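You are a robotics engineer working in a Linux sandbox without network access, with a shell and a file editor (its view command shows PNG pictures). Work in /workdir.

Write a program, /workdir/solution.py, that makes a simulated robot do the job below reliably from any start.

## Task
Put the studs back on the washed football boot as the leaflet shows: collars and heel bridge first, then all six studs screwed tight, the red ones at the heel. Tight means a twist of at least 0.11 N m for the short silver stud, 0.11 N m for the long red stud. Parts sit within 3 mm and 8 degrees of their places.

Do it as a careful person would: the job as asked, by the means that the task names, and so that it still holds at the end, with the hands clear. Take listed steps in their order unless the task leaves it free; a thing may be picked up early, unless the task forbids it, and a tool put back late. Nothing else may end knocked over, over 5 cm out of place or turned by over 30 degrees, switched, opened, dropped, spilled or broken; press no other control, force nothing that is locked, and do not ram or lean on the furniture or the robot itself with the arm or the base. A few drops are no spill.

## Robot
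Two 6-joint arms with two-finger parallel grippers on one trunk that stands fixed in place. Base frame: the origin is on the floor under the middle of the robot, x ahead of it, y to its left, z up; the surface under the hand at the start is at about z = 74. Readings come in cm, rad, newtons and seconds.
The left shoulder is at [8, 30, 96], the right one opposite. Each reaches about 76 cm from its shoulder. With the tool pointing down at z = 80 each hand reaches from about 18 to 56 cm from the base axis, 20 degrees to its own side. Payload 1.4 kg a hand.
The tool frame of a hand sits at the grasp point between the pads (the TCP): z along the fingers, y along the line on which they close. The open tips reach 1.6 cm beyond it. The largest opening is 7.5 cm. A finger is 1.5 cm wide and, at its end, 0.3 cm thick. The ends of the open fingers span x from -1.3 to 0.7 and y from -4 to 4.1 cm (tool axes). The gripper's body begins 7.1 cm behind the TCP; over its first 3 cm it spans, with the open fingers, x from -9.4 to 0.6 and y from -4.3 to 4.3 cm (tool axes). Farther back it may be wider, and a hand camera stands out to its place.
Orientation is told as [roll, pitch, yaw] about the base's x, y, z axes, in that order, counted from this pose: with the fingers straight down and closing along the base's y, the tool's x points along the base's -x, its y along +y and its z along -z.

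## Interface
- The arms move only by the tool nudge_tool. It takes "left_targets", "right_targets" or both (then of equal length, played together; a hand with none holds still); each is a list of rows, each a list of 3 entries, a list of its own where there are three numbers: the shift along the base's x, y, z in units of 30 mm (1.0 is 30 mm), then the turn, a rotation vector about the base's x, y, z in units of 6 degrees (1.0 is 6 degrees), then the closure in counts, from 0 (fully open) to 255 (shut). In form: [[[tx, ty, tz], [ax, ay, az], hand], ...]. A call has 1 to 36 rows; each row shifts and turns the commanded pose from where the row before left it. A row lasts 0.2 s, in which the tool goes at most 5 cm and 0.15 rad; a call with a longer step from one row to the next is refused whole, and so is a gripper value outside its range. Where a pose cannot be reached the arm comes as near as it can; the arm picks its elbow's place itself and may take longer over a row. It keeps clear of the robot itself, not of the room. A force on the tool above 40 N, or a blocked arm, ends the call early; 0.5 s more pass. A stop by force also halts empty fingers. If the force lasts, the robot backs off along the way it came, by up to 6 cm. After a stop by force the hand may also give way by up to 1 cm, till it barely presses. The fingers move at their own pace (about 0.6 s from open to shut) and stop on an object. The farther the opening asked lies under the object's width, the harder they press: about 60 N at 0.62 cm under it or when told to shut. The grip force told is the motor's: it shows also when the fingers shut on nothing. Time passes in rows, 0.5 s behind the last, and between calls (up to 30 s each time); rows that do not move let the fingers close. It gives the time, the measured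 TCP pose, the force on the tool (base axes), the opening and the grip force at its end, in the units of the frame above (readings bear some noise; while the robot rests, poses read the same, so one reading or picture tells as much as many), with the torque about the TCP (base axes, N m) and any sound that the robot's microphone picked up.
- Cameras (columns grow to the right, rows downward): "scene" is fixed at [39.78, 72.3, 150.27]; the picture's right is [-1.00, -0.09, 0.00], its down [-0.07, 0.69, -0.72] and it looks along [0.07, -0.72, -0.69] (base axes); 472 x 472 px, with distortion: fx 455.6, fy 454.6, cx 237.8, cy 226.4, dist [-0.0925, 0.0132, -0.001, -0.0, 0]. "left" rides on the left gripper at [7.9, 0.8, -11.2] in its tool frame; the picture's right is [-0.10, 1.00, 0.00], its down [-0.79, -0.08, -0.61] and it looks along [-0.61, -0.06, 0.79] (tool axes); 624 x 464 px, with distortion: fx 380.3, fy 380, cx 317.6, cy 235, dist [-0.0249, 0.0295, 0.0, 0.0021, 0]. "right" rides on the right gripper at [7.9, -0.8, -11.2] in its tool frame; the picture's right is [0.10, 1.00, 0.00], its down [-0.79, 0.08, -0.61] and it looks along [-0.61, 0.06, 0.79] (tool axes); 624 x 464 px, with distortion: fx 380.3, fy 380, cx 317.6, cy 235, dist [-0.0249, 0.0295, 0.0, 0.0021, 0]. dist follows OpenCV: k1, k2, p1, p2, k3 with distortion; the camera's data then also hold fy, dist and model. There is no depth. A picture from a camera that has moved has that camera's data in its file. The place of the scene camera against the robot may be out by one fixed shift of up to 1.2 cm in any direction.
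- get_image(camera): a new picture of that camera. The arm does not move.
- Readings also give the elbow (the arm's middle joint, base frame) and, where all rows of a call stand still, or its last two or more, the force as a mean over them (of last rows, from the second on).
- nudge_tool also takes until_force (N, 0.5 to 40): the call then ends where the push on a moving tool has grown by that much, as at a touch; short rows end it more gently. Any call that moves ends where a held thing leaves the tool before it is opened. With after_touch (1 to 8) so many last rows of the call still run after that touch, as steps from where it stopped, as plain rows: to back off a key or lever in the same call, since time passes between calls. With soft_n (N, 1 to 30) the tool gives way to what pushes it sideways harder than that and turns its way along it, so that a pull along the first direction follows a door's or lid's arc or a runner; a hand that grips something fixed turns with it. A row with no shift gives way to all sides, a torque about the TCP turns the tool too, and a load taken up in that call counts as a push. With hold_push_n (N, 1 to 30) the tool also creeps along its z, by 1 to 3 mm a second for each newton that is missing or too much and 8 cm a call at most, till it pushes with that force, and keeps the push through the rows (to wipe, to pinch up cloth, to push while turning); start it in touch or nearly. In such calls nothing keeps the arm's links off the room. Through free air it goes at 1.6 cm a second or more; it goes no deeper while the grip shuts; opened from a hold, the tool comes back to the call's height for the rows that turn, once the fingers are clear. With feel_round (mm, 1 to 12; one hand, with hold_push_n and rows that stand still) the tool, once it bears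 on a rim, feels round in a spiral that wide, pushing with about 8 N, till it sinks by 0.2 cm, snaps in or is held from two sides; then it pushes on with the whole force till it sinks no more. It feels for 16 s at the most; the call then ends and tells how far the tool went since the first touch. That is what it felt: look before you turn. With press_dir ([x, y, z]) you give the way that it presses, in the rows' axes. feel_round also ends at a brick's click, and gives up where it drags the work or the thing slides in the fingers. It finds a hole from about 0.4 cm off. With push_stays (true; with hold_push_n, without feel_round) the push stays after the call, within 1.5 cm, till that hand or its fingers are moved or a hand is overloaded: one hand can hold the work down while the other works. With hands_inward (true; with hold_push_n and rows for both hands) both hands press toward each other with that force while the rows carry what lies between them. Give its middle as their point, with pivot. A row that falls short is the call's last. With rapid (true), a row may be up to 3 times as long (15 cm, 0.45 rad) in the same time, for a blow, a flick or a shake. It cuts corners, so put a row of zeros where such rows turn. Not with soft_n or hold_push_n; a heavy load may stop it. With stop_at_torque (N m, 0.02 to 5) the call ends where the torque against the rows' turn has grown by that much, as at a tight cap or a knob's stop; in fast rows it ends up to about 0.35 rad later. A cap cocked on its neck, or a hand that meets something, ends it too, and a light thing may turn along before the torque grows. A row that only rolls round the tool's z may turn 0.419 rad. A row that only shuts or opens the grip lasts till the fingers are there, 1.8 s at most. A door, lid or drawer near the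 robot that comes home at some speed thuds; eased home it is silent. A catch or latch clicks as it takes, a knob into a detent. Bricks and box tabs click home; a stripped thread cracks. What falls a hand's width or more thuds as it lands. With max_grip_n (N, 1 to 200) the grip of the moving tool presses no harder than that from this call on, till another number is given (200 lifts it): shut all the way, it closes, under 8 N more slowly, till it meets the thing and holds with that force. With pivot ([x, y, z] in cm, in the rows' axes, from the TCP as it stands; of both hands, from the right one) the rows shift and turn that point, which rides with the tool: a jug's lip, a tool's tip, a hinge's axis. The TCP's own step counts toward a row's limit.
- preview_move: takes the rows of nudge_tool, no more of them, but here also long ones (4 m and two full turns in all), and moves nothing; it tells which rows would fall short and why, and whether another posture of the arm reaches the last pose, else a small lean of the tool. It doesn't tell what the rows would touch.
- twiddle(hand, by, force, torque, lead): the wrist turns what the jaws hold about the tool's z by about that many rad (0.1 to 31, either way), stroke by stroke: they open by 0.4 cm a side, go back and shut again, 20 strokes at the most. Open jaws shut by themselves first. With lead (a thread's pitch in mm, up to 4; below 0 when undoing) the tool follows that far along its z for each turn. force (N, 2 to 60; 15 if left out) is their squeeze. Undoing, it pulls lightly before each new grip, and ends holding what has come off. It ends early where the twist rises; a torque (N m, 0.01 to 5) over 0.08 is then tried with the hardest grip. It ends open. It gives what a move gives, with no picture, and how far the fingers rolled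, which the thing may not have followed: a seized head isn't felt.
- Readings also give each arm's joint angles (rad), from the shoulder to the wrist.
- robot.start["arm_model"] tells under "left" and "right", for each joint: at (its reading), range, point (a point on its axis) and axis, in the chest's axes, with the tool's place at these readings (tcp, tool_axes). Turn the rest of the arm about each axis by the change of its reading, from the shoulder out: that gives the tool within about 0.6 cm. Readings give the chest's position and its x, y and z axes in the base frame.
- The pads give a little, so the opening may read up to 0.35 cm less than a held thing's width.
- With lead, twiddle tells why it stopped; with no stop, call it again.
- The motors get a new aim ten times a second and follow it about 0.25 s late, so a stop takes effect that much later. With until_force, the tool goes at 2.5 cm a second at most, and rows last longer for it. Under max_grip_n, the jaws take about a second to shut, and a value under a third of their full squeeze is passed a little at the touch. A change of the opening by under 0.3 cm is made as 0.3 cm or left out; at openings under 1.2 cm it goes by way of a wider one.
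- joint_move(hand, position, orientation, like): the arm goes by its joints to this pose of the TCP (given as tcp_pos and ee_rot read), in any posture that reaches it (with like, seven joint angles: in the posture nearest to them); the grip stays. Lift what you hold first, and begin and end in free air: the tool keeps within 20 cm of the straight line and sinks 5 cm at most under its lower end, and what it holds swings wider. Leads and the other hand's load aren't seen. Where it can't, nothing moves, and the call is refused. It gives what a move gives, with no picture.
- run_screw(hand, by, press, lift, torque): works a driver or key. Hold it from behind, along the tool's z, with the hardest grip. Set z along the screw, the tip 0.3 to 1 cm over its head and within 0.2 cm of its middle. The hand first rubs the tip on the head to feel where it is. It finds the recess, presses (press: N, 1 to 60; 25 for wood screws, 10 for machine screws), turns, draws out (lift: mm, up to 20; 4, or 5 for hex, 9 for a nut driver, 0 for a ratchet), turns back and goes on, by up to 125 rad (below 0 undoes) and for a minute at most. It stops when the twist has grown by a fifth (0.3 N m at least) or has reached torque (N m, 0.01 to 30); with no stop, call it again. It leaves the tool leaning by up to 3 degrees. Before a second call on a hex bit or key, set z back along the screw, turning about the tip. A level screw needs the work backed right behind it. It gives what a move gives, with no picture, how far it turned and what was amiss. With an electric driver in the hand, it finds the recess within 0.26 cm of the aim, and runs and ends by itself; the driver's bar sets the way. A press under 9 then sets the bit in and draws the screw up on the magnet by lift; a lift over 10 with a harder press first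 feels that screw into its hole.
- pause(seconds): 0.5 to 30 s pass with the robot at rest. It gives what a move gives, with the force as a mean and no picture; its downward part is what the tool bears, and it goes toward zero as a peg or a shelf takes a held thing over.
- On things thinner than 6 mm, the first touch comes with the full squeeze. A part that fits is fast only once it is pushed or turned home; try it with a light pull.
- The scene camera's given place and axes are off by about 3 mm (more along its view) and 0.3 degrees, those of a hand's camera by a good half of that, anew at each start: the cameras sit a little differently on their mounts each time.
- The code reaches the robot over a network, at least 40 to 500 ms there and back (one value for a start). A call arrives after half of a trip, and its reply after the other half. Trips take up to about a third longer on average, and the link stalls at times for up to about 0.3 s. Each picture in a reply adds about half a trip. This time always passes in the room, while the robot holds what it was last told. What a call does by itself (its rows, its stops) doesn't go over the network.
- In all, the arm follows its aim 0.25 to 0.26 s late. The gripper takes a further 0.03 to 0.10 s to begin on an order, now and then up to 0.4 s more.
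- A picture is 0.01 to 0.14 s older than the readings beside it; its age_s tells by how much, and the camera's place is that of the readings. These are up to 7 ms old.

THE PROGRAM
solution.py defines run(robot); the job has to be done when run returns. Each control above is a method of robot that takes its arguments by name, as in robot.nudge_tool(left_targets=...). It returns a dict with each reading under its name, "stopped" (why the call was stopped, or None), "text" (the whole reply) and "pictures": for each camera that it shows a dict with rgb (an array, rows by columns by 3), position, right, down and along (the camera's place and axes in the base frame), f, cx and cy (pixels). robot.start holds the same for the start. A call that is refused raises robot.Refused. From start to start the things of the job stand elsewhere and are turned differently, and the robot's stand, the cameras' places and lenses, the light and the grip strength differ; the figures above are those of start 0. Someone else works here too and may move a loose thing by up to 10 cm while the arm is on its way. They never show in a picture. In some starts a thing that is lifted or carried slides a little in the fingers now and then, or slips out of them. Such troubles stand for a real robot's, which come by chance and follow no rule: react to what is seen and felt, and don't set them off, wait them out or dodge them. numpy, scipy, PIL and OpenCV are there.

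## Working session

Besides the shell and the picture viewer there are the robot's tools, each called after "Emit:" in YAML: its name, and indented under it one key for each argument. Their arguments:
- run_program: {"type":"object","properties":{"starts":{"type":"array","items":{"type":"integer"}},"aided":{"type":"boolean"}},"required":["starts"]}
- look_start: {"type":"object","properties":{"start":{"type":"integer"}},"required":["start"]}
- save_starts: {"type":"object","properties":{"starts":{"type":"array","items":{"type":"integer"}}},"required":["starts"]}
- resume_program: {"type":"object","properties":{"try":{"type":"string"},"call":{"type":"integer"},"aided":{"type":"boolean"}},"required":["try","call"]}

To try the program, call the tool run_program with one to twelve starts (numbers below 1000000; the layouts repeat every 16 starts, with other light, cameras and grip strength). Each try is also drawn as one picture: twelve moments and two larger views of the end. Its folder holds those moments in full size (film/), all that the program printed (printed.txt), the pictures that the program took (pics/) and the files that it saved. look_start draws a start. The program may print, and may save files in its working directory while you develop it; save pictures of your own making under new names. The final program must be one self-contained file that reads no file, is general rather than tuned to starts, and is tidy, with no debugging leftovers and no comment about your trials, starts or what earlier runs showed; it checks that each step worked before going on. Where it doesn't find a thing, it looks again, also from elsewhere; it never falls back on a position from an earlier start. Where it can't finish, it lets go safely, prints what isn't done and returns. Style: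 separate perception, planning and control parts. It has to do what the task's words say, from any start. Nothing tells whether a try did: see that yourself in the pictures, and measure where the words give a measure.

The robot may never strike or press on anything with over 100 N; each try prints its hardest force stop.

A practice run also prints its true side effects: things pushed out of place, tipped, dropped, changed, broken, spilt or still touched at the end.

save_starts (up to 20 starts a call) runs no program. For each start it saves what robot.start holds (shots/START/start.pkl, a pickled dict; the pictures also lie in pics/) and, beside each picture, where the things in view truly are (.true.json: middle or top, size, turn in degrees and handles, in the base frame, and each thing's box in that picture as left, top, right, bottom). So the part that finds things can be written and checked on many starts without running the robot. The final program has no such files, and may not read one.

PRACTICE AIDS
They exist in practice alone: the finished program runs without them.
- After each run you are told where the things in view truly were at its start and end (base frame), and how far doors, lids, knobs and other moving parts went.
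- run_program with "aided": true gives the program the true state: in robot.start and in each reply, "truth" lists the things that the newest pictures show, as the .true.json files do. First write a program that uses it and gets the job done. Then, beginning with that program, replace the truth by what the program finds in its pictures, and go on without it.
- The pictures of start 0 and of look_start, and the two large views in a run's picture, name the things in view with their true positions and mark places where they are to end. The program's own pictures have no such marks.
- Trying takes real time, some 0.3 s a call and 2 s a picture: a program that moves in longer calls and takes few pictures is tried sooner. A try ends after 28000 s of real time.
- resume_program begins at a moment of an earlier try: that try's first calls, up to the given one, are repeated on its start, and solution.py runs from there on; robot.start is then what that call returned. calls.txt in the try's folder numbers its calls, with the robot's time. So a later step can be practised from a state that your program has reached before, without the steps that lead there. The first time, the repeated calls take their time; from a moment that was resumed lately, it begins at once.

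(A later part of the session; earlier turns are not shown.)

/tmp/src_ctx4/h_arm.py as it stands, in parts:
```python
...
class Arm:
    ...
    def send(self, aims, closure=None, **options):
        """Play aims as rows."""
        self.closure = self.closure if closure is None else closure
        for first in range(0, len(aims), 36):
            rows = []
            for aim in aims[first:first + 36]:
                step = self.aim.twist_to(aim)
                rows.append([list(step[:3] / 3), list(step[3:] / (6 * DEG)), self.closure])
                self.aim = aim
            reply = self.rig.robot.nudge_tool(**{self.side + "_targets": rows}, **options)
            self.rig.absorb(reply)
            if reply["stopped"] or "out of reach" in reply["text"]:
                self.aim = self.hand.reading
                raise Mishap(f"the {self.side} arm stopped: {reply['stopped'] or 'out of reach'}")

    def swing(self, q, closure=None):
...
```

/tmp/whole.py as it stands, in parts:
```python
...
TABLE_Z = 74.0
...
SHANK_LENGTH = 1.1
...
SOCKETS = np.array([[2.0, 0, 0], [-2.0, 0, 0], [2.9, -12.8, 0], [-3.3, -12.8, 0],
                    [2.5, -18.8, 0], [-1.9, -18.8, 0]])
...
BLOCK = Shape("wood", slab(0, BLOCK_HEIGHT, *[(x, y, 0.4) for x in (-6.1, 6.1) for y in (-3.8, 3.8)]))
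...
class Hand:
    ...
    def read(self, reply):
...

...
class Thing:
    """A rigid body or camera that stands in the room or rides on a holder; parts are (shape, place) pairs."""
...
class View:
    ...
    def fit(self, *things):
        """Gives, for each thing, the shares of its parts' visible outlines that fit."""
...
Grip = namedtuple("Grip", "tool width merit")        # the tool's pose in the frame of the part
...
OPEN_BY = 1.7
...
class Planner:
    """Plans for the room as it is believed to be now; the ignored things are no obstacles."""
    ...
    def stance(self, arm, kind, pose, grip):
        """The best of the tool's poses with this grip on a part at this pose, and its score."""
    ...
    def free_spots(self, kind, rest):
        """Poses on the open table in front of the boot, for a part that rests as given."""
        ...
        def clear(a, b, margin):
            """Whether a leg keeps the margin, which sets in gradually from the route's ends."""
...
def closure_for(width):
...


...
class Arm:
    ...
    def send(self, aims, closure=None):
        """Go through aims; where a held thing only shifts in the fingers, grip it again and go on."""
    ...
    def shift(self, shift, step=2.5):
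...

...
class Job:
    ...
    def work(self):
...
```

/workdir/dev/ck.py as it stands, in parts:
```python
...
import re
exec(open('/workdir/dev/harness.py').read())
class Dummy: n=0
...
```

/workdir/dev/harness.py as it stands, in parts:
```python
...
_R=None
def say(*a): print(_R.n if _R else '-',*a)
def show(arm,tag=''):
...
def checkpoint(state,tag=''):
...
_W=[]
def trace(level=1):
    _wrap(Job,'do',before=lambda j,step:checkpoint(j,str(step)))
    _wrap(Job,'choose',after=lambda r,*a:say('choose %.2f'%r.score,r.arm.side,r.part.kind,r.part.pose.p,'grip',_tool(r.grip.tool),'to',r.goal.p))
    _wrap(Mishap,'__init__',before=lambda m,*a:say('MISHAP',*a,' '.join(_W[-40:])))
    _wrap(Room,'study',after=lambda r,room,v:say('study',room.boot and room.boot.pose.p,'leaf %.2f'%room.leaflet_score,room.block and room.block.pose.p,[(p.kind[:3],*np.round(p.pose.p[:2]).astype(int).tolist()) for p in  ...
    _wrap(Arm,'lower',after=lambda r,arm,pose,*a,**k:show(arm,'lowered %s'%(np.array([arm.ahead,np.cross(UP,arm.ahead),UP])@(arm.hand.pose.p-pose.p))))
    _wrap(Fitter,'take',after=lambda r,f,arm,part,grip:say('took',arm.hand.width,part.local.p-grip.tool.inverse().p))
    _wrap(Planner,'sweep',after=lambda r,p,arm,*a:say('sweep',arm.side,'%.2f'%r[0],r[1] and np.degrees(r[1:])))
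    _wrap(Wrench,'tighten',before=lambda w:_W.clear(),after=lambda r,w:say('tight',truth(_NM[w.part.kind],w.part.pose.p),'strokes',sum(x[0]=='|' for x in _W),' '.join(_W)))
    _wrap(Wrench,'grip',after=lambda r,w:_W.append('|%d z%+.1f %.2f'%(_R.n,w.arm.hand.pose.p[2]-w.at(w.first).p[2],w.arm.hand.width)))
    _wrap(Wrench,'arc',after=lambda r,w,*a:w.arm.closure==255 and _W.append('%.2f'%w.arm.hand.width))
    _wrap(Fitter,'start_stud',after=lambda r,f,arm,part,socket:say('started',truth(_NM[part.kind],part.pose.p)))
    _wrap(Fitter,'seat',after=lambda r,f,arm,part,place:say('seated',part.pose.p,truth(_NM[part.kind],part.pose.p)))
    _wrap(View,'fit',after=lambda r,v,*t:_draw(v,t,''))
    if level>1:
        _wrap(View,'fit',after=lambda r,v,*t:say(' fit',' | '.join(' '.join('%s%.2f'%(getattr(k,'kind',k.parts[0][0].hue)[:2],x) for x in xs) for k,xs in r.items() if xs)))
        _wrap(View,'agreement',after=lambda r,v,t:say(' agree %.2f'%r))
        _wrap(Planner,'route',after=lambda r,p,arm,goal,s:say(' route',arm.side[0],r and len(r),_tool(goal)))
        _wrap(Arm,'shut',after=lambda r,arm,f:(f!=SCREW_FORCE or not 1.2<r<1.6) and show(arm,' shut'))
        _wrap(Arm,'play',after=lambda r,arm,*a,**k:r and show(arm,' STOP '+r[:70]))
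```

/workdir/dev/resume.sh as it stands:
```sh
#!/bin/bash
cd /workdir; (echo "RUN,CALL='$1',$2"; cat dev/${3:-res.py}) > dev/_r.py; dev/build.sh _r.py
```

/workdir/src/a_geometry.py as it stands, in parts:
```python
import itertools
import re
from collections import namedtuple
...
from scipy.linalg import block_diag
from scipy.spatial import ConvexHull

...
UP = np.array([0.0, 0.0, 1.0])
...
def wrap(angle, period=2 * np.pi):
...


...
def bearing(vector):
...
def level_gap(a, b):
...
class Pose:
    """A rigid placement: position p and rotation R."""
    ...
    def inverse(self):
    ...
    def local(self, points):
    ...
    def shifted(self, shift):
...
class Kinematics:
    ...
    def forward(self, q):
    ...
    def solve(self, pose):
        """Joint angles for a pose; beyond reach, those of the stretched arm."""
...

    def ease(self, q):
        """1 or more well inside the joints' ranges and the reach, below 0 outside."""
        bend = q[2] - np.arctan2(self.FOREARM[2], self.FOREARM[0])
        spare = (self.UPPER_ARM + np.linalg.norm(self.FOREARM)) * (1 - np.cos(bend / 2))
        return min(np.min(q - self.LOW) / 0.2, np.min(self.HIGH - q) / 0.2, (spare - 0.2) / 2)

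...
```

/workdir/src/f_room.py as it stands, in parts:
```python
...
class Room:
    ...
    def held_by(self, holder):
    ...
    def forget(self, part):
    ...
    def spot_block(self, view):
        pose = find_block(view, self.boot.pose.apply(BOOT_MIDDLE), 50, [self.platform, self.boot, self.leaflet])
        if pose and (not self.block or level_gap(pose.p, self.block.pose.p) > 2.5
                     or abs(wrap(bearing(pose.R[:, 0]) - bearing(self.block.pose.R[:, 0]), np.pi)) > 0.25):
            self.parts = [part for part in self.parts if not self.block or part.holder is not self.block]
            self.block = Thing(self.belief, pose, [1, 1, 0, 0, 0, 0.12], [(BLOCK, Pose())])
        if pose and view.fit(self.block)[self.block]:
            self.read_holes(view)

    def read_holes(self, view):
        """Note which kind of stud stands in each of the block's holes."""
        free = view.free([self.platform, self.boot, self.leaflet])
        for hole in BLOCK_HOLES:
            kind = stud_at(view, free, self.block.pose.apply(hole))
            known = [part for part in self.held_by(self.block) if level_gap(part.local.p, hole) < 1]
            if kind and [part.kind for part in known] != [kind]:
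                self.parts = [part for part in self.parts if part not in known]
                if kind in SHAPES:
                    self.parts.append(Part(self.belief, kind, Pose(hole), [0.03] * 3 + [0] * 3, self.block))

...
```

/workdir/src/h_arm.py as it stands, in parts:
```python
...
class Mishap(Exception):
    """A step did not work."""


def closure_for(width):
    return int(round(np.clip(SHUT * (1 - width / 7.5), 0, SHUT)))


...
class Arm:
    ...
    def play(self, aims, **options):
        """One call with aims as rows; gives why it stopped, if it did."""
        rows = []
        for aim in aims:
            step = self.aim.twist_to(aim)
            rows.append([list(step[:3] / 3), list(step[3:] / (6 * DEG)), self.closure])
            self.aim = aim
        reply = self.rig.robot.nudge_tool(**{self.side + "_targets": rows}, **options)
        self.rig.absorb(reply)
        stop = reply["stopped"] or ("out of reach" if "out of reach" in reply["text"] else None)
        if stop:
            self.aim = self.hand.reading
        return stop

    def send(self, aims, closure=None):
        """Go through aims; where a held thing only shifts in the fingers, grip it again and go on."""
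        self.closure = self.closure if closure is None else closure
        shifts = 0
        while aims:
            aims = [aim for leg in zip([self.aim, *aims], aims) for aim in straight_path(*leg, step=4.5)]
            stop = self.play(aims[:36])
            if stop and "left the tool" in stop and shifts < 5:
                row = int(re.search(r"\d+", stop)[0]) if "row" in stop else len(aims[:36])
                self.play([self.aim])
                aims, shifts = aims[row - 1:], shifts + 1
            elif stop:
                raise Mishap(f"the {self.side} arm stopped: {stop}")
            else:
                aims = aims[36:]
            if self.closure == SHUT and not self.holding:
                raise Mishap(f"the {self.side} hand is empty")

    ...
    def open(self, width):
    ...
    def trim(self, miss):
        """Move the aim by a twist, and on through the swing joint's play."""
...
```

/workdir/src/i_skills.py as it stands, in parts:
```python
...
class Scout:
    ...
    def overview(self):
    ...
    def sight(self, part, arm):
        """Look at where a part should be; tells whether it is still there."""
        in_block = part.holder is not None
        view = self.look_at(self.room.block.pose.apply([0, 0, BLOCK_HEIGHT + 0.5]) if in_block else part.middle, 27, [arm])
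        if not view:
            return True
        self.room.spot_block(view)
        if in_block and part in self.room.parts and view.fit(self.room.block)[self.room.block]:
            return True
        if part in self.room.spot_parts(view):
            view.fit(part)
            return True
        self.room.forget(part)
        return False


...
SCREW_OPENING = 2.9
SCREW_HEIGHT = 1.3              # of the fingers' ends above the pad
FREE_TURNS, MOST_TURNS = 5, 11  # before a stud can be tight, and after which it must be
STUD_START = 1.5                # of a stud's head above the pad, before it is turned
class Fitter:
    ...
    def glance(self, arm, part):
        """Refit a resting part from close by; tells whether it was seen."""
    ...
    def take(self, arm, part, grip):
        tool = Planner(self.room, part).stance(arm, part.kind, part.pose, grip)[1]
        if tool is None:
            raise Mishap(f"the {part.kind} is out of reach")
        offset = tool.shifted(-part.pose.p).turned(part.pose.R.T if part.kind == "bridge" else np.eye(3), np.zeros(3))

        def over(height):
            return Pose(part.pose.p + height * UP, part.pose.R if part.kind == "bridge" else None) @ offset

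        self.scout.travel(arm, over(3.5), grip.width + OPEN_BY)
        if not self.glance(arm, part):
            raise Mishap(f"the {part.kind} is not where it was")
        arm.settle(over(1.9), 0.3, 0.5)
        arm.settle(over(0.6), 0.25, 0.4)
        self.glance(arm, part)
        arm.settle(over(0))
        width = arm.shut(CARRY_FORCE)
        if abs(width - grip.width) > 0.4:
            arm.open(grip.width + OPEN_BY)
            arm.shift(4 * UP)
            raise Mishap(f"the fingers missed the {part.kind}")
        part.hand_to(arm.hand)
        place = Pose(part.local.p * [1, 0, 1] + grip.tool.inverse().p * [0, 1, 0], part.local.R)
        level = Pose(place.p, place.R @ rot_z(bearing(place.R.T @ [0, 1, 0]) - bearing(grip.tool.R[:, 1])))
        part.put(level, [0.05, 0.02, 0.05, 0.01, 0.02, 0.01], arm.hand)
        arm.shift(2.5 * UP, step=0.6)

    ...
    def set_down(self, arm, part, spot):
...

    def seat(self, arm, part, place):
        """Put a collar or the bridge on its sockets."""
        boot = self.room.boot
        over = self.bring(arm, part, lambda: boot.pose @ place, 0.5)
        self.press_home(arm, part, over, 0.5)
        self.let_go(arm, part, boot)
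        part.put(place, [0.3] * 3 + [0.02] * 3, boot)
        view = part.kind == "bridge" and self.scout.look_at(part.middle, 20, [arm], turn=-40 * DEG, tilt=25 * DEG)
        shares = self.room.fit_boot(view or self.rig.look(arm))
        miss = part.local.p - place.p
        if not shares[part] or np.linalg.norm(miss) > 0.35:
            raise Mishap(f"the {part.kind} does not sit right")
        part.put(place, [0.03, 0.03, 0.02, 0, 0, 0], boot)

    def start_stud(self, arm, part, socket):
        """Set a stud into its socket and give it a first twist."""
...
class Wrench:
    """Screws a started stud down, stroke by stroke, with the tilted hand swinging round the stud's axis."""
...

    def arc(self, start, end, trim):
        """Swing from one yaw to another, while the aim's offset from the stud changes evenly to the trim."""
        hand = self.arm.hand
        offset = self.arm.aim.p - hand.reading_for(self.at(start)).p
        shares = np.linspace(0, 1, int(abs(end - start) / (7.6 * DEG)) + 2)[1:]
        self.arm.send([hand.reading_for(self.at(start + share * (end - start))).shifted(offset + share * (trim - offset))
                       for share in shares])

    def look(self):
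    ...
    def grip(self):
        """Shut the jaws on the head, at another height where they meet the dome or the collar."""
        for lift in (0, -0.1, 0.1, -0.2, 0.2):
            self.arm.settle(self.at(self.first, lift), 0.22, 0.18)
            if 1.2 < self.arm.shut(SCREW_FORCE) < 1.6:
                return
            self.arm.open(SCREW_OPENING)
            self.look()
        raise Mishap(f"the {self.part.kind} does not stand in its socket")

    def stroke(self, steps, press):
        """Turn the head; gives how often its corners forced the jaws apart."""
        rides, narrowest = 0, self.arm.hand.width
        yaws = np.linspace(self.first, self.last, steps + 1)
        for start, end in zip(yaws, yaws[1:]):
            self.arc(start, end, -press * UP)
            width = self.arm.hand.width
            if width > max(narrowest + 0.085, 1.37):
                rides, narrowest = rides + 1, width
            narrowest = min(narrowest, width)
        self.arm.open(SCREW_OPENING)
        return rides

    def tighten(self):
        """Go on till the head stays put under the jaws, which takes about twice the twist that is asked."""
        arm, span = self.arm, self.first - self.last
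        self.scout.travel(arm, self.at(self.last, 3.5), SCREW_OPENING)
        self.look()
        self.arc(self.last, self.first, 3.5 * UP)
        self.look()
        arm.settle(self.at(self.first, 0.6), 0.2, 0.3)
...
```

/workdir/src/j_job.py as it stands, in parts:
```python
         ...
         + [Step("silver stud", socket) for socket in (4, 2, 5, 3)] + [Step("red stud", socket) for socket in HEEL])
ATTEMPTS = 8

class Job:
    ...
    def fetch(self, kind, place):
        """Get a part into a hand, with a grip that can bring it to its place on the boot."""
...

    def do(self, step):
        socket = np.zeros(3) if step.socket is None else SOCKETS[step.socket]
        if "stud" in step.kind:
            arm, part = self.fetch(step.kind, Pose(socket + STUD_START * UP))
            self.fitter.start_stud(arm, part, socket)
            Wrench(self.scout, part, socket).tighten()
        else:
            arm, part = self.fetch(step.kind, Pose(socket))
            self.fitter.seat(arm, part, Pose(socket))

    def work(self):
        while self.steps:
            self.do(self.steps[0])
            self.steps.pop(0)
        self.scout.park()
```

```bash
cd /workdir; python - <<'E'
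p='src/a_geometry.py'; s=open(p).read()
s=s.replace('''    def ease(self, q):''','''    def attainable(self, pose):
        """The pose itself, or one that is turned and drawn in as far as the joints' ranges ask."""
        for _ in range(4):
            q = self.solve(pose)
            kept = np.clip(q, self.LOW + 0.01, self.HIGH - 0.01)
            if np.array_equal(q, kept):
                return pose
            pose = Pose(pose.p, self.forward(kept).R)
        return self.forward(kept)

    def ease(self, q):''')
open(p,'w').write(s)
p='src/h_arm.py'; s=open(p).read()
s=s.replace('''        shifts = 0
        while aims:''','''        aims, shifts = [self.model.attainable(aim) for aim in aims], 0
        while aims:''')
s=s.replace('''        stop = reply["stopped"] or ("out of reach" if "out of reach" in reply["text"] else None)
        if stop:
            self.aim = self.hand.reading
        return stop
''','''        if reply["stopped"] or "out of reach" in reply["text"]:
            self.aim = self.hand.reading
        return reply["stopped"]
''')
open(p,'w').write(s)
p='dev/harness.py'; s=open(p).read()
s=s.replace("r and show(arm,' STOP '+r[:70]))","(r or 'out of reach' in _R.last['text']) and show(arm,' STOP '+(r or 'out of reach')[:70]))")
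s=s.replace("'strokes',sum(x[0]=='|' for x in _W),' '.join(_W)))","'strokes',sum(x[0]=='|' for x in _W),' '.join(x.split()[1][1:] for x in _W if x[0]=='|'),'::',' '.join(_W[-22:]),_W.clear() or ''))")
open(p,'w').write(s)
E
dev/resume.sh 022 434
```

```text
(no output)
```

Emit:
resume_program:
  try: "022_start4"
  call: 434
  aided: true

```text
start 4: the program ran to its end; ended at 1006 s after 139 calls; force stops 0; side effects: none; picture: runs/023_start4/film.png
truly, at the start (base frame, cm): yellow stud collar middle [47.4, 27.5, 74.5], turned -7.0 degrees; yellow stud collar middle [47.4, 41.1, 74.5], turned 165.0 degrees; yellow stud collar middle [51.7, 31.7, 74.5], turned -17.0 degrees; white heel bridge middle [65.3, 30.9, 74.5], turned 5.0 degrees; short silver stud middle [35.9, -18.5, 76.0], turned -71.0 degrees; short silver stud middle [37.4, -22.9, 76.0], turned -54.0 degrees; short silver stud middle [40.2, -17.1, 76.0], turned -37.0 degrees; short silver stud middle [41.7, -21.4, 76.0], turned -20.0 degrees; long red stud middle [44.4, -15.6, 76.3], turned -3.0 degrees; long red stud middle [45.9, -19.9, 76.3], turned 14.0 degrees; stud block middle [40.9, -19.2, 75.0], turned -71.0 degrees; leaflet middle [77.8, -7.2, 87.3], turned -86.0 degrees
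truly, at the end (base frame, cm): yellow stud collar middle [52.8, -1.0, 89.8], turned -179.0 degrees; yellow stud collar middle [52.4, -7.0, 89.8], turned 76.0 degrees; yellow stud collar middle [46.7, -1.0, 89.8], turned 45.0 degrees; yellow stud collar middle [48.0, -7.1, 89.8], turned -56.0 degrees; white heel bridge middle [50.0, 11.9, 89.8], turned 90.0 degrees; short silver stud middle [52.4, -7.0, 90.3], turned -79.0 degrees; short silver stud middle [37.3, -23.0, 76.0], turned -54.0 degrees; short silver stud middle [52.9, -1.0, 90.3], turned -99.0 degrees; short silver stud middle [41.6, -21.5, 76.0], turned -20.0 degrees; long red stud middle [44.3, -15.7, 76.3], turned -3.0 degrees; long red stud middle [45.8, -20.0, 76.3], turned 14.0 degrees; stud block middle [40.8, -19.3, 75.0], turned -71.0 degrees; leaflet middle [77.8, -7.2, 87.3], turned -86.0 degrees
 F [0.5 2.  4.2] w 1.27
467 started ([52.8, -1.0, 90.8], -61.0, 0)
467 sweep left 0.91 [ 52.    26.17 -93.83]
467 sweep right 0.92 [ 46.   91.9 -28.1]
467  route r 2 [51.72 -0.74 95.85] y-28 t46
470  fit co0.93 | co0.75 | co1.00
472  fit br0.96 br0.83 br1.00 | co0.97 | co1.00 | co1.00
475  fit br1.00 | co0.90 | co0.61 | co0.93 | co1.00
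502  fit co0.89 | co0.61 | co0.96 | co1.00
530  fit co0.62 | co0.61 | co0.96 | co1.00
566  fit br1.00 | co0.62 | co0.61 | co0.96 | co1.00
572  STOP stopped in row 3 (right hand): the held thing left the tool; the comma r p [51.07 -0.98 93.04] lag [0. 0. 0.] F [0.3 0.4 0.8] w 0.0
573 MISHAP the right hand is empty 1.47 |503 z-0.2 1.48 1.46 |507 z-0.2 1.47 1.47 |514 z+0.1 1.47 1.46 |518 z-0.2 1.47 1.46 |522 z-0.2 1.46 1.44 |526 z+0.1 1.46 1.42 |531 z+0.1 1.43 1.40 |535 z-0.0 1.39 1.27 |539 z-0.1 1.29 1.29 |544 z+0.0 1.29 1.27 |548 z-0.1 1.29 1.29 1.29 1.29 1.29 1.29 1.29 |557 z-0.2 1.29 1.29 1.29 1.29 1.29 1.36 1.47 |567 z-0.1 1.47 1.35 1.29 1.30 1.33
573 CHECKPOINT end t=1006
Traceback (most recent call last):
  File "solution.py", line 1734, in run
    try: main(robot)
         ~~~~^^^^^^^
  File "solution.py", line 1800, in main
    try: job.work()
         ~~~~~~~~^^
  File "solution.py", line 1704, in work
    self.do(self.steps[0])
    ~~~~~~~^^^^^^^^^^^^^^^
  File "solution.py", line 1762, in g
    r=f(*a,**k)
  File "solution.py", line 1697, in do
    Wrench(self.scout, part, socket).tighten()
    ~~~~~~~~~~~~~~~~~~~~~~~~~~~~~~~~~~~~~~~~^^
  File "solution.py", line 1762, in g
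    r=f(*a,**k)
  File "solution.py", line 1633, in tighten
    rides += self.stroke(1 if running else int(span / (20 * DEG) + 0.5), 0.15 * (count < 2)) * (not running)
             ~~~~~~~~~~~^^^^^^^^^^^^^^^^^^^^^^^^^^^^^^^^^^^^^^^^^^^^^^^^^^^^^^^^^^^^^^^^^^^^
  File "solution.py", line 1611, in stroke
    self.arc(start, end, -press * UP)
    ~~~~~~~~^^^^^^^^^^^^^^^^^^^^^^^^^
  File "solution.py", line 1762, in g
    r=f(*a,**k)
  File "solution.py", line 1590, in arc
    self.arm.send([hand.reading_for(self.at(start + share * (end - start))).shifted(offset + share * (trim - offset))
    ~~~~~~~~~~~~~^^^^^^^^^^^^^^^^^^^^^^^^^^^^^^^^^^^^^^^^^^^^^^^^^^^^^^^^^^^^^^^^^^^^^^^^^^^^^^^^^^^^^^^^^^^^^^^^^^^^
  File "solution.py", line 1242, in send
    raise Mishap(f"the {self.side} hand is empty")
<run_path>.Mishap: the right hand is empty
END calls 573 time 1005.6 cpu 4
```

```bash
cd /workdir; python - <<'E'
p='src/h_arm.py'; s=open(p).read()
s=s.replace('''    """A step did not work."""
''','''    """A step did not work."""


class Slip(Mishap):
    """What a hand held has left its fingers."""
''')
s=s.replace('raise Mishap(f"the {self.side} hand is empty")','raise Slip(f"the {self.side} hand is empty")')
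open(p,'w').write(s)
p='src/i_skills.py'; s=open(p).read()
s=s.replace('''    def arc(self, start, end, trim):
        """Swing from one yaw to another, while the aim's offset from the stud changes evenly to the trim."""
        hand = self.arm.hand
''','''    def arc(self, end, trim):
        """Swing to a yaw, while the aim's offset from the stud changes evenly to the trim."""
        hand = self.arm.hand
        start = end + wrap(bearing(self.arm.ahead) - end)
''')
s=s.replace('''        yaws = np.linspace(self.first, self.last, steps + 1)
        for start, end in zip(yaws, yaws[1:]):
            self.arc(start, end, -press * UP)
            width = self.arm.hand.width
            if width > max(narrowest + 0.085, 1.37):
                rides, narrowest = rides + 1, width
            narrowest = min(narrowest, width)
''','''        with contextlib.suppress(Slip):
            for yaw in np.linspace(self.first, self.last, steps + 1)[1:]:
                self.arc(yaw, -0.15 * UP)
                width = self.arm.hand.width
                if width > max(narrowest + 0.085, 1.37):
                    rides, narrowest = rides + 1, width
                narrowest = min(narrowest, width)
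''')
s=s.replace("def stroke(self, steps, press):","def stroke(self, steps):").replace(", 0.15 * (count < 2)) * (not running)",") * (not running)")
s=s.replace("self.arc(self.last, self.first, ","self.arc(self.first, ")
s=s.replace("SCREW_HEIGHT = 1.3 ","SCREW_HEIGHT = 1.25")
open(p,'w').write(s)
p='src/a_geometry.py'; s=open(p).read()
s=s.replace("import itertools\n","import contextlib\nimport itertools\n"); open(p,'w').write(s)
E
dev/resume.sh 022 434
```

```text
(no output)
```

Emit:
resume_program:
  try: "022_start4"
  call: 434
  aided: true

```text
start 4: the program ran to its end; ended at 2197 s after 690 calls; force stops 0; side effects: none; picture: runs/024_start4/film.png
truly, at the start (base frame, cm): yellow stud collar middle [47.4, 27.5, 74.5], turned -7.0 degrees; yellow stud collar middle [47.4, 41.1, 74.5], turned 165.0 degrees; yellow stud collar middle [51.7, 31.7, 74.5], turned -17.0 degrees; white heel bridge middle [65.3, 30.9, 74.5], turned 5.0 degrees; short silver stud middle [35.9, -18.5, 76.0], turned -71.0 degrees; short silver stud middle [37.4, -22.9, 76.0], turned -54.0 degrees; short silver stud middle [40.2, -17.1, 76.0], turned -37.0 degrees; short silver stud middle [41.7, -21.4, 76.0], turned -20.0 degrees; long red stud middle [44.4, -15.6, 76.3], turned -3.0 degrees; long red stud middle [45.9, -19.9, 76.3], turned 14.0 degrees; stud block middle [40.9, -19.2, 75.0], turned -71.0 degrees; leaflet middle [77.8, -7.2, 87.3], turned -86.0 degrees
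truly, at the end (base frame, cm): yellow stud collar middle [52.8, -1.0, 89.8], turned -68.0 degrees; yellow stud collar middle [52.4, -7.0, 89.8], turned 76.0 degrees; yellow stud collar middle [46.7, -0.9, 89.8], turned -33.0 degrees; yellow stud collar middle [48.0, -7.0, 89.8], turned -79.0 degrees; white heel bridge middle [50.0, 11.7, 89.8], turned 90.0 degrees; short silver stud middle [52.4, -7.0, 90.3], turned -79.0 degrees; short silver stud middle [48.0, -7.0, 90.3], turned -108.0 degrees; short silver stud middle [52.9, -1.0, 90.3], turned -58.0 degrees; short silver stud middle [46.6, -1.0, 90.3], turned -15.0 degrees; long red stud middle [52.0, 11.8, 90.6], turned -3.0 degrees; long red stud middle [48.0, 11.8, 90.6], turned 9.0 degrees; stud block middle [40.8, -19.0, 75.0], turned -69.0 degrees
51.   11.23 92.53] lag [0.28 0.49 0.97] F [3.6 3.2 3.5] w 1.36
889 started ([52.0, 11.8, 91.1], 21.0, 0)
889 sweep left 0.94 [ 33.    38.09 -81.91]
889 sweep right 0.51 [46.   72.47 12.47]
889  route r 2 [ 17.47 -46.38 100.  ] y-55 t4
891  route l 1 [51.47 12.13 95.86] y-82 t33
893  fit re0.75 | br0.82 br0.79 br0.94 | co1.00 | co1.00 | co1.00
895  fit re0.67 | br1.00 br1.00
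897  fit re0.69 | br0.81 br1.00
925  fit re0.50 | br0.43 br0.68 br0.88
950  fit br0.74 br0.81
987  fit br0.87 br0.81
996 tight ([52.0, 11.8, 90.6], -3.0, 0) strokes 19 -0.1 -0.2 +0.0 -0.1 +0.0 -0.0 -0.1 -0.0 +0.0 +0.1 -0.2 +0.2 -0.1 +0.0 +0.0 -0.0 +0.1 -0.0 +0.0 :: 1.29 |969 z+0.1 1.29 1.27 1.29 1.29 1.29 1.29 1.29 |978 z-0.0 1.29 1.29 1.29 1.29 1.29 1.29 1.29 |988 z+0.0 1.29 1.29 1.33 1.46 1.44 1.27 1.42 
996 CHECKPOINT Step(kind='red stud', socket=1) t=1916
996 choose 0.97 left red stud [ 45.62 -19.95  75.96] grip [-0.64  0.    1.83] y0 t40 to [47.56 11.66 90.96]
996  route l 2 [ 35.79 -13.66  88.22] y-55 t20
999  fit wo0.80
999  fit wo0.83
999 choose 0.97 left red stud [ 45.5  -20.    75.96] grip [-0.64  0.    1.83] y0 t40 to [47.53 11.7  90.88]
999  route l 2 [ 45.1  -19.51  81.29] y-51 t40
1002  fit wo0.55
1006  fit 
1008  shut l p [ 45.18 -19.61  77.92] lag [ 0.01 -0.28  0.54] F [ 4.8 -5.7 -0.2] w 1.3
1009 took 1.29 [0.17 0.   0.02]
1009  route l 3 [47.05 11.9  96.39] y-20 t40
1013  fit re0.80 | br0.67 br0.73 br0.60 | co1.00 | co1.00 | co1.00 | co1.00
1013  agree 0.24
1013  fit re0.95
1015  fit br0.88 br0.54 | co1.00 | co0.96 | co0.86 | co0.96
1015  agree 0.91
1025 lowered [ 0.26  0.01 -0.26] l p [47.01 11.88 92.34] lag [ 0.67 -0.27  0.96] F [ 1.8 -1.4  2.6] w 1.27
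1031 started ([48.0, 11.8, 91.1], -20.0, 0)
1031 sweep left 0.94 [ 33.    36.22 -83.78]
1031 sweep right 0.82 [52.   97.64 -7.36]
1031  route l 1 [47.46 12.16 95.72] y-84 t33
1033  fit re0.96 | re0.75 | br0.82 br0.95 br0.94 | co1.00 | co1.00 | co1.00
1035  fit re0.83 | re0.75 | br0.69 br0.96 br1.00
1037  fit re0.75 | br1.00 br0.96 br0.69
1064  fit re0.50 | br0.93 br0.48
1089  fit br0.93 br0.78
1123 tight ([48.0, 11.8, 90.6], 9.0, 0) strokes 18 -0.1 -0.0 -0.1 -0.1 +0.0 -0.1 +0.0 -0.0 -0.0 -0.0 +0.1 +0.1 +0.0 -0.1 -0.1 +0.0 -0.1 +0.1 :: |1090 z+0.0 1.27 1.29 |1094 z-0.1 1.29 1.29 |1098 z-0.1 1.29 1.29 |1102 z+0.0 1.27 1.29 |1106 z-0.1 1.29 1.29 1.29 1.29 1.29 1.29 1.29 |1115 z+0.1 1.27 1.27 1.27 1.27 1.29 1.38 1.47 
1123  route l 1 [ 17.47  46.38 100.  ] y55 t4
1124 CHECKPOINT end t=2196
END calls 1124 time 2196.4 cpu 19
```

View /workdir/runs/024_start4/film.png

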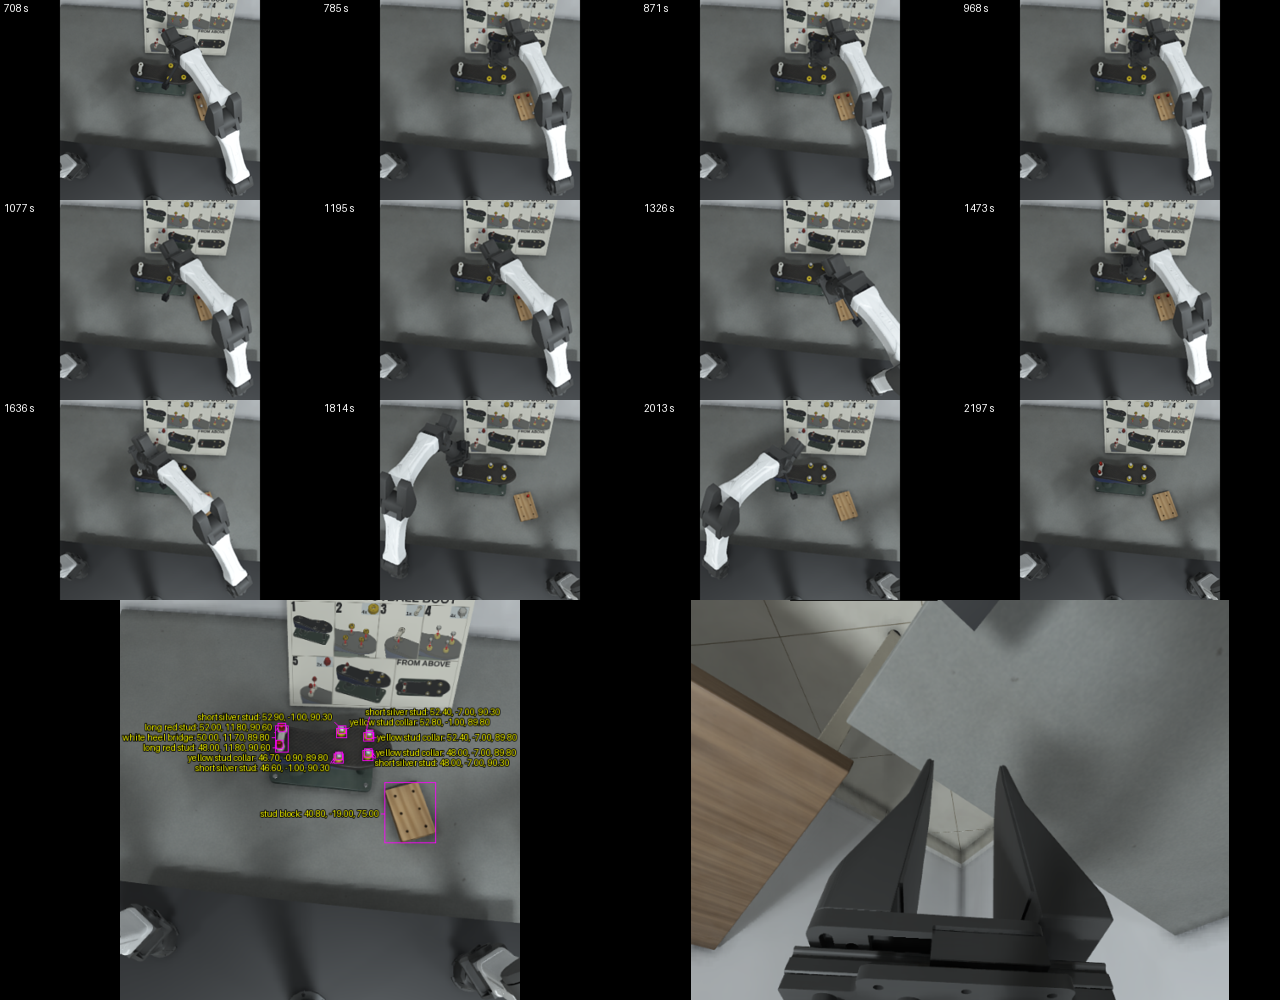

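```bash
cd /workdir; grep -v "fit\|route" runs/024_start4/printed.txt | cut -c1-330 | head -48
```

```text
434 CHECKPOINT Step(kind='silver stud', socket=2) t=710
434 choose 1.00 right silver stud [ 39.92 -17.17  76.  ] grip [-0.45  0.    1.89] y0 t33 to [52.41 -1.11 91.06]
437 choose 1.00 right silver stud [ 39.93 -17.15  76.  ] grip [-0.45  0.    1.89] y0 t33 to [52.42 -1.11 91.06]
444  shut r p [ 39.54 -17.26  77.91] lag [ 0.04 -0.01 -0.01] F [0.7 0.3 1. ] w 1.29
445 took 1.29 [ 0.06  0.   -0.  ]
462 lowered [ 0.01  0.05 -0.23] r p [52.05 -1.25 92.72] lag [0.21 0.15 0.87] F [2.4 2.4 4.4] w 1.27
468 started ([52.8, -1.0, 90.8], -66.0, 0)
468 sweep left 0.91 [ 52.    26.17 -93.83]
468 sweep right 0.92 [ 46.   91.9 -28.1]
578 tight ([52.9, -1.0, 90.3], -58.0, 0) strokes 19 -0.0 -0.1 -0.1 -0.1 +0.1 -0.1 -0.0 -0.0 -0.1 +0.0 -0.1 +0.2 -0.1 -0.1 -0.1 +0.0 -0.1 -0.1 -0.1 :: 1.29 |551 z-0.1 1.29 1.29 1.29 1.29 1.29 1.29 1.29 |560 z-0.1 1.27 1.29 1.29 1.29 1.30 1.36 1.47 |570 z-0.1 1.48 1.34 1.36 1.47 1.36 1.35 1.47 
578 CHECKPOINT Step(kind='silver stud', socket=5) t=1017
578 choose 0.99 right silver stud [ 37.16 -22.9   76.  ] grip [-0.45  0.    1.89] y0 t33 to [47.59 -7.11 91.04]
581 choose 0.99 right silver stud [ 37.16 -22.9   76.  ] grip [-0.45  0.    1.89] y0 t33 to [47.6  -7.11 91.04]
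588  shut r p [ 36.67 -22.95  77.79] lag [ 0.06 -0.01 -0.12] F [ 3.7 -0.1  0.9] w 1.29
589 took 1.29 [-0.08  0.   -0.06]
603 lowered [ 0.12  0.   -0.16] r p [47.26 -7.29 92.65] lag [0.11 0.27 0.93] F [4.3 3.8 4.3] w 1.27
609 started ([48.0, -7.0, 90.8], -91.0, 0)
609 sweep left 0.91 [  52.     18.25 -101.75]
609 sweep right 0.94 [ 33.    88.83 -31.17]
712 tight ([48.0, -7.0, 90.3], -108.0, 0) strokes 19 +0.0 +0.1 -0.0 -0.1 -0.1 -0.1 +0.0 -0.1 -0.2 -0.1 -0.1 +0.0 -0.0 -0.1 -0.0 -0.0 -0.2 +0.0 -0.1 :: 1.27 |685 z-0.2 1.29 1.29 1.29 1.29 1.29 1.29 1.29 |694 z+0.0 1.27 1.29 1.29 1.29 1.30 1.40 1.46 |704 z-0.1 1.47 1.31 1.34 1.34 1.34 1.46 1.43 
712 CHECKPOINT Step(kind='silver stud', socket=3) t=1307
712 choose 0.99 right silver stud [ 41.39 -21.42  76.  ] grip [-0.45  0.    1.89] y0 t33 to [46.19 -1.11 90.99]
715 choose 0.99 right silver stud [ 41.39 -21.42  76.  ] grip [-0.45  0.    1.89] y0 t33 to [46.19 -1.11 90.99]
723  shut r p [ 40.88 -21.46  77.83] lag [-0.02 -0.06 -0.07] F [-1.5 -0.3  0.8] w 1.47
724 took 1.47 [-0.08  0.   -0.01]
739 lowered [ 0.11 -0.   -0.18] r p [45.89 -1.36 92.64] lag [0.15 0.5  0.92] F [2.  2.7 4.7] w 1.47
745 started ([46.7, -1.0, 90.8], -44.0, 0)
745 sweep left 0.94 [ 33.    22.27 -97.73]
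745 sweep right 0.94 [ 33.    95.71 -24.29]
855 tight ([46.6, -1.0, 90.3], -15.0, 0) strokes 19 +0.2 -0.0 -0.1 +0.0 -0.1 +0.0 -0.0 -0.0 +0.1 -0.1 -0.1 -0.1 -0.1 -0.1 +0.1 -0.1 -0.1 -0.1 -0.1 :: 1.29 |827 z-0.1 1.27 1.29 1.29 1.29 1.29 1.29 1.29 |837 z-0.1 1.29 1.29 1.29 1.29 1.29 1.29 1.36 |847 z-0.1 1.38 1.47 1.36 1.35 1.47 1.36 1.34 
855 CHECKPOINT Step(kind='red stud', socket=0) t=1609
855 choose 0.95 right red stud [ 44.2  -15.57  75.98] grip [-0.76  0.    1.78] y0 t45 to [51.54 11.68 90.99]
858 choose 0.95 right red stud [ 44.19 -15.57  75.98] grip [-0.76  0.    1.78] y0 t45 to [51.54 11.68 90.99]
865  shut r p [ 43.49 -15.9   77.72] lag [ 0.04 -0.07  0.08] F [-0.7  0.5 -0.7] w 1.46
866 took 1.46 [-0.    0.   -0.03]
870  agree 0.35
872  agree 0.92
883 lowered [ 0.39 -0.   -0.23] r p [51.   11.23 92.53] lag [0.28 0.49 0.97] F [3.6 3.2 3.5] w 1.36
889 started ([52.0, 11.8, 91.1], 21.0, 0)
889 sweep left 0.94 [ 33.    38.09 -81.91]
889 sweep right 0.51 [46.   72.47 12.47]
996 tight ([52.0, 11.8, 90.6], -3.0, 0) strokes 19 -0.1 -0.2 +0.0 -0.1 +0.0 -0.0 -0.1 -0.0 +0.0 +0.1 -0.2 +0.2 -0.1 +0.0 +0.0 -0.0 +0.1 -0.0 +0.0 :: 1.29 |969 z+0.1 1.29 1.27 1.29 1.29 1.29 1.29 1.29 |978 z-0.0 1.29 1.29 1.29 1.29 1.29 1.29 1.29 |988 z+0.0 1.29 1.29 1.33 1.46 1.44 1.27 1.42 
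996 CHECKPOINT Step(kind='red stud', socket=1) t=1916
996 choose 0.97 left red stud [ 45.62 -19.95  75.96] grip [-0.64  0.    1.83] y0 t40 to [47.56 11.66 90.96]
999 choose 0.97 left red stud [ 45.5  -20.    75.96] grip [-0.64  0.    1.83] y0 t40 to [47.53 11.7  90.88]
1008  shut l p [ 45.18 -19.61  77.92] lag [ 0.01 -0.28  0.54] F [ 4.8 -5.7 -0.2] w 1.3
1009 took 1.29 [0.17 0.   0.02]
1013  agree 0.24
```

```bash
cd /workdir; python - <<'E'
p='src/a_geometry.py'; s=open(p).read()
s=s.replace("from scipy.spatial","from scipy.signal import find_peaks\nfrom scipy.spatial"); open(p,'w').write(s)
p='src/i_skills.py'; s=open(p).read()
a=s.index("        rides, narrowest = 0,"); b=s.index("    def tighten(self)")
s=s[:a]+'''        widths = [self.arm.hand.width]
        with contextlib.suppress(Slip):
            for yaw in np.linspace(self.first, self.last, steps + 1)[1:]:
                self.arc(yaw, -0.15 * UP)
                widths.append(self.arm.hand.width)
        self.arm.open(SCREW_OPENING)
        return len(find_peaks([*widths, 0], height=1.37, prominence=0.085)[0])

'''+s[b:]
s=s.replace('''        if not self.glance(arm, part):
            raise Mishap''','''        if not self.glance(arm, part):
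            self.room.forget(part)
            raise Mishap''')
s=s.replace('''            arm.open(grip.width + OPEN_BY)
            arm.shift(4 * UP)
            raise Mishap(f"the fingers missed''','''            self.room.forget(part)
            raise Mishap(f"the fingers missed''')
s=s.replace('''np.linalg.norm(miss) > 0.35:
''','''np.linalg.norm(miss) > 0.35:
            self.room.forget(part)
''')
s=s.replace('''            self.look()
        raise Mishap(f"the {self.part.kind} does not stand''','''            self.look()
        self.room.forget(self.part)
        raise Mishap(f"the {self.part.kind} does not stand''')
s=s.replace('''    def seat(self, arm''','''    def free_hand(self, arm):
        """Get a hand empty and into free air; what it still holds is laid on the table."""
        if not arm.holding:
            for part in self.room.held_by(arm.hand):
                self.room.forget(part)
        elif not self.room.held_by(arm.hand):
            arm.open(arm.hand.width + OPEN_BY)
        arm.send([arm.aim.shifted(3 * UP)], arm.closure if arm.holding else closure_for(max(arm.hand.width, 1.0)))
        for part in self.room.held_by(arm.hand):
            planner, grip = Planner(self.room), Grip(part.local.inverse(), arm.hand.width, 0)
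            spots = planner.free_spots(part.kind, Pose((TABLE_Z + SHANK_LENGTH * ("stud" in part.kind)) * UP))
            self.set_down(arm, part, max(spots, key=lambda spot: planner.stance(arm, part.kind, spot, grip)[0]))

    def seat(self, arm''')
open(p,'w').write(s)
p='src/f_room.py'; s=open(p).read()
a=s.index("        if pose and (not self.block"); b=s.index("    def read_holes")
s=s[:a]+'''        if not pose:
            return False
        if not (self.block and level_gap(pose.p, self.block.pose.p) < 2.5 and view.fit(self.block)[self.block]):
            self.parts = [part for part in self.parts if not self.block or part.holder is not self.block]
            self.block = Thing(self.belief, pose, [1, 1, 0, 0, 0, 0.12], [(BLOCK, Pose())])
            if not view.fit(self.block)[self.block]:
                return False
        self.read_holes(view)
        return True

'''+s[b:]
open(p,'w').write(s)
p='src/j_job.py'; s=open(p).read()
a=s.index("    def do(self")
s=s[:a]+'''    def do(self, step):
        socket = np.zeros(3) if step.socket is None else SOCKETS[step.socket]
        if "stud" not in step.kind:
            self.fitter.seat(*self.fetch(step.kind, Pose(socket)), Pose(socket))
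            return
        standing = [part for part in self.room.held_by(self.room.boot)
                    if part.kind == step.kind and level_gap(part.local.p, socket) < 1]
        if not standing:
            arm, part = self.fetch(step.kind, Pose(socket + STUD_START * UP))
            self.fitter.start_stud(arm, part, socket)
            standing = [part]
        Wrench(self.scout, standing[0], socket).tighten()

    def recover(self):
        if self.scout.working:
            self.fitter.free_hand(self.scout.working)
        self.scout.overview()

    def persist(self, action, *details):
        """Try an action till it works, recovering from each mishap; tells whether it did."""
        for attempt in range(ATTEMPTS):
            try:
                if attempt:
                    self.recover()
                action(*details)
                return True
            except Mishap as mishap:
                print(f"Trouble: {mishap}.")
        return False

    def work(self):
        if self.room.boot or self.persist(self.scout.get_ready):
            while self.steps and self.persist(self.do, self.steps[0]):
                self.steps.pop(0)
        self.persist(self.recover if self.steps else self.scout.park)
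        for step in self.steps:
            print(f"Not done: {step.kind}" + ("." if step.socket is None else f" at socket {step.socket + 1}."))
'''
s=s.replace("ATTEMPTS = 8","ATTEMPTS = 4")
open(p,'w').write(s)
p='dev/harness.py'; s=open(p).read()
s=s.replace("say('MISHAP',*a,' '.join(_W[-40:])))","say('MISHAP',*a,' '.join(_W[-20:]),_W.clear() or ''))")
open(p,'w').write(s)
E
cat > dev/full.py <<'E'
def main(robot):
    trace(2); job=Job(robot)
    try: job.work()
    finally: checkpoint(job,'end'); print('LEFT',job.steps)
E
dev/build.sh full.py
```

```text
(no output)
```

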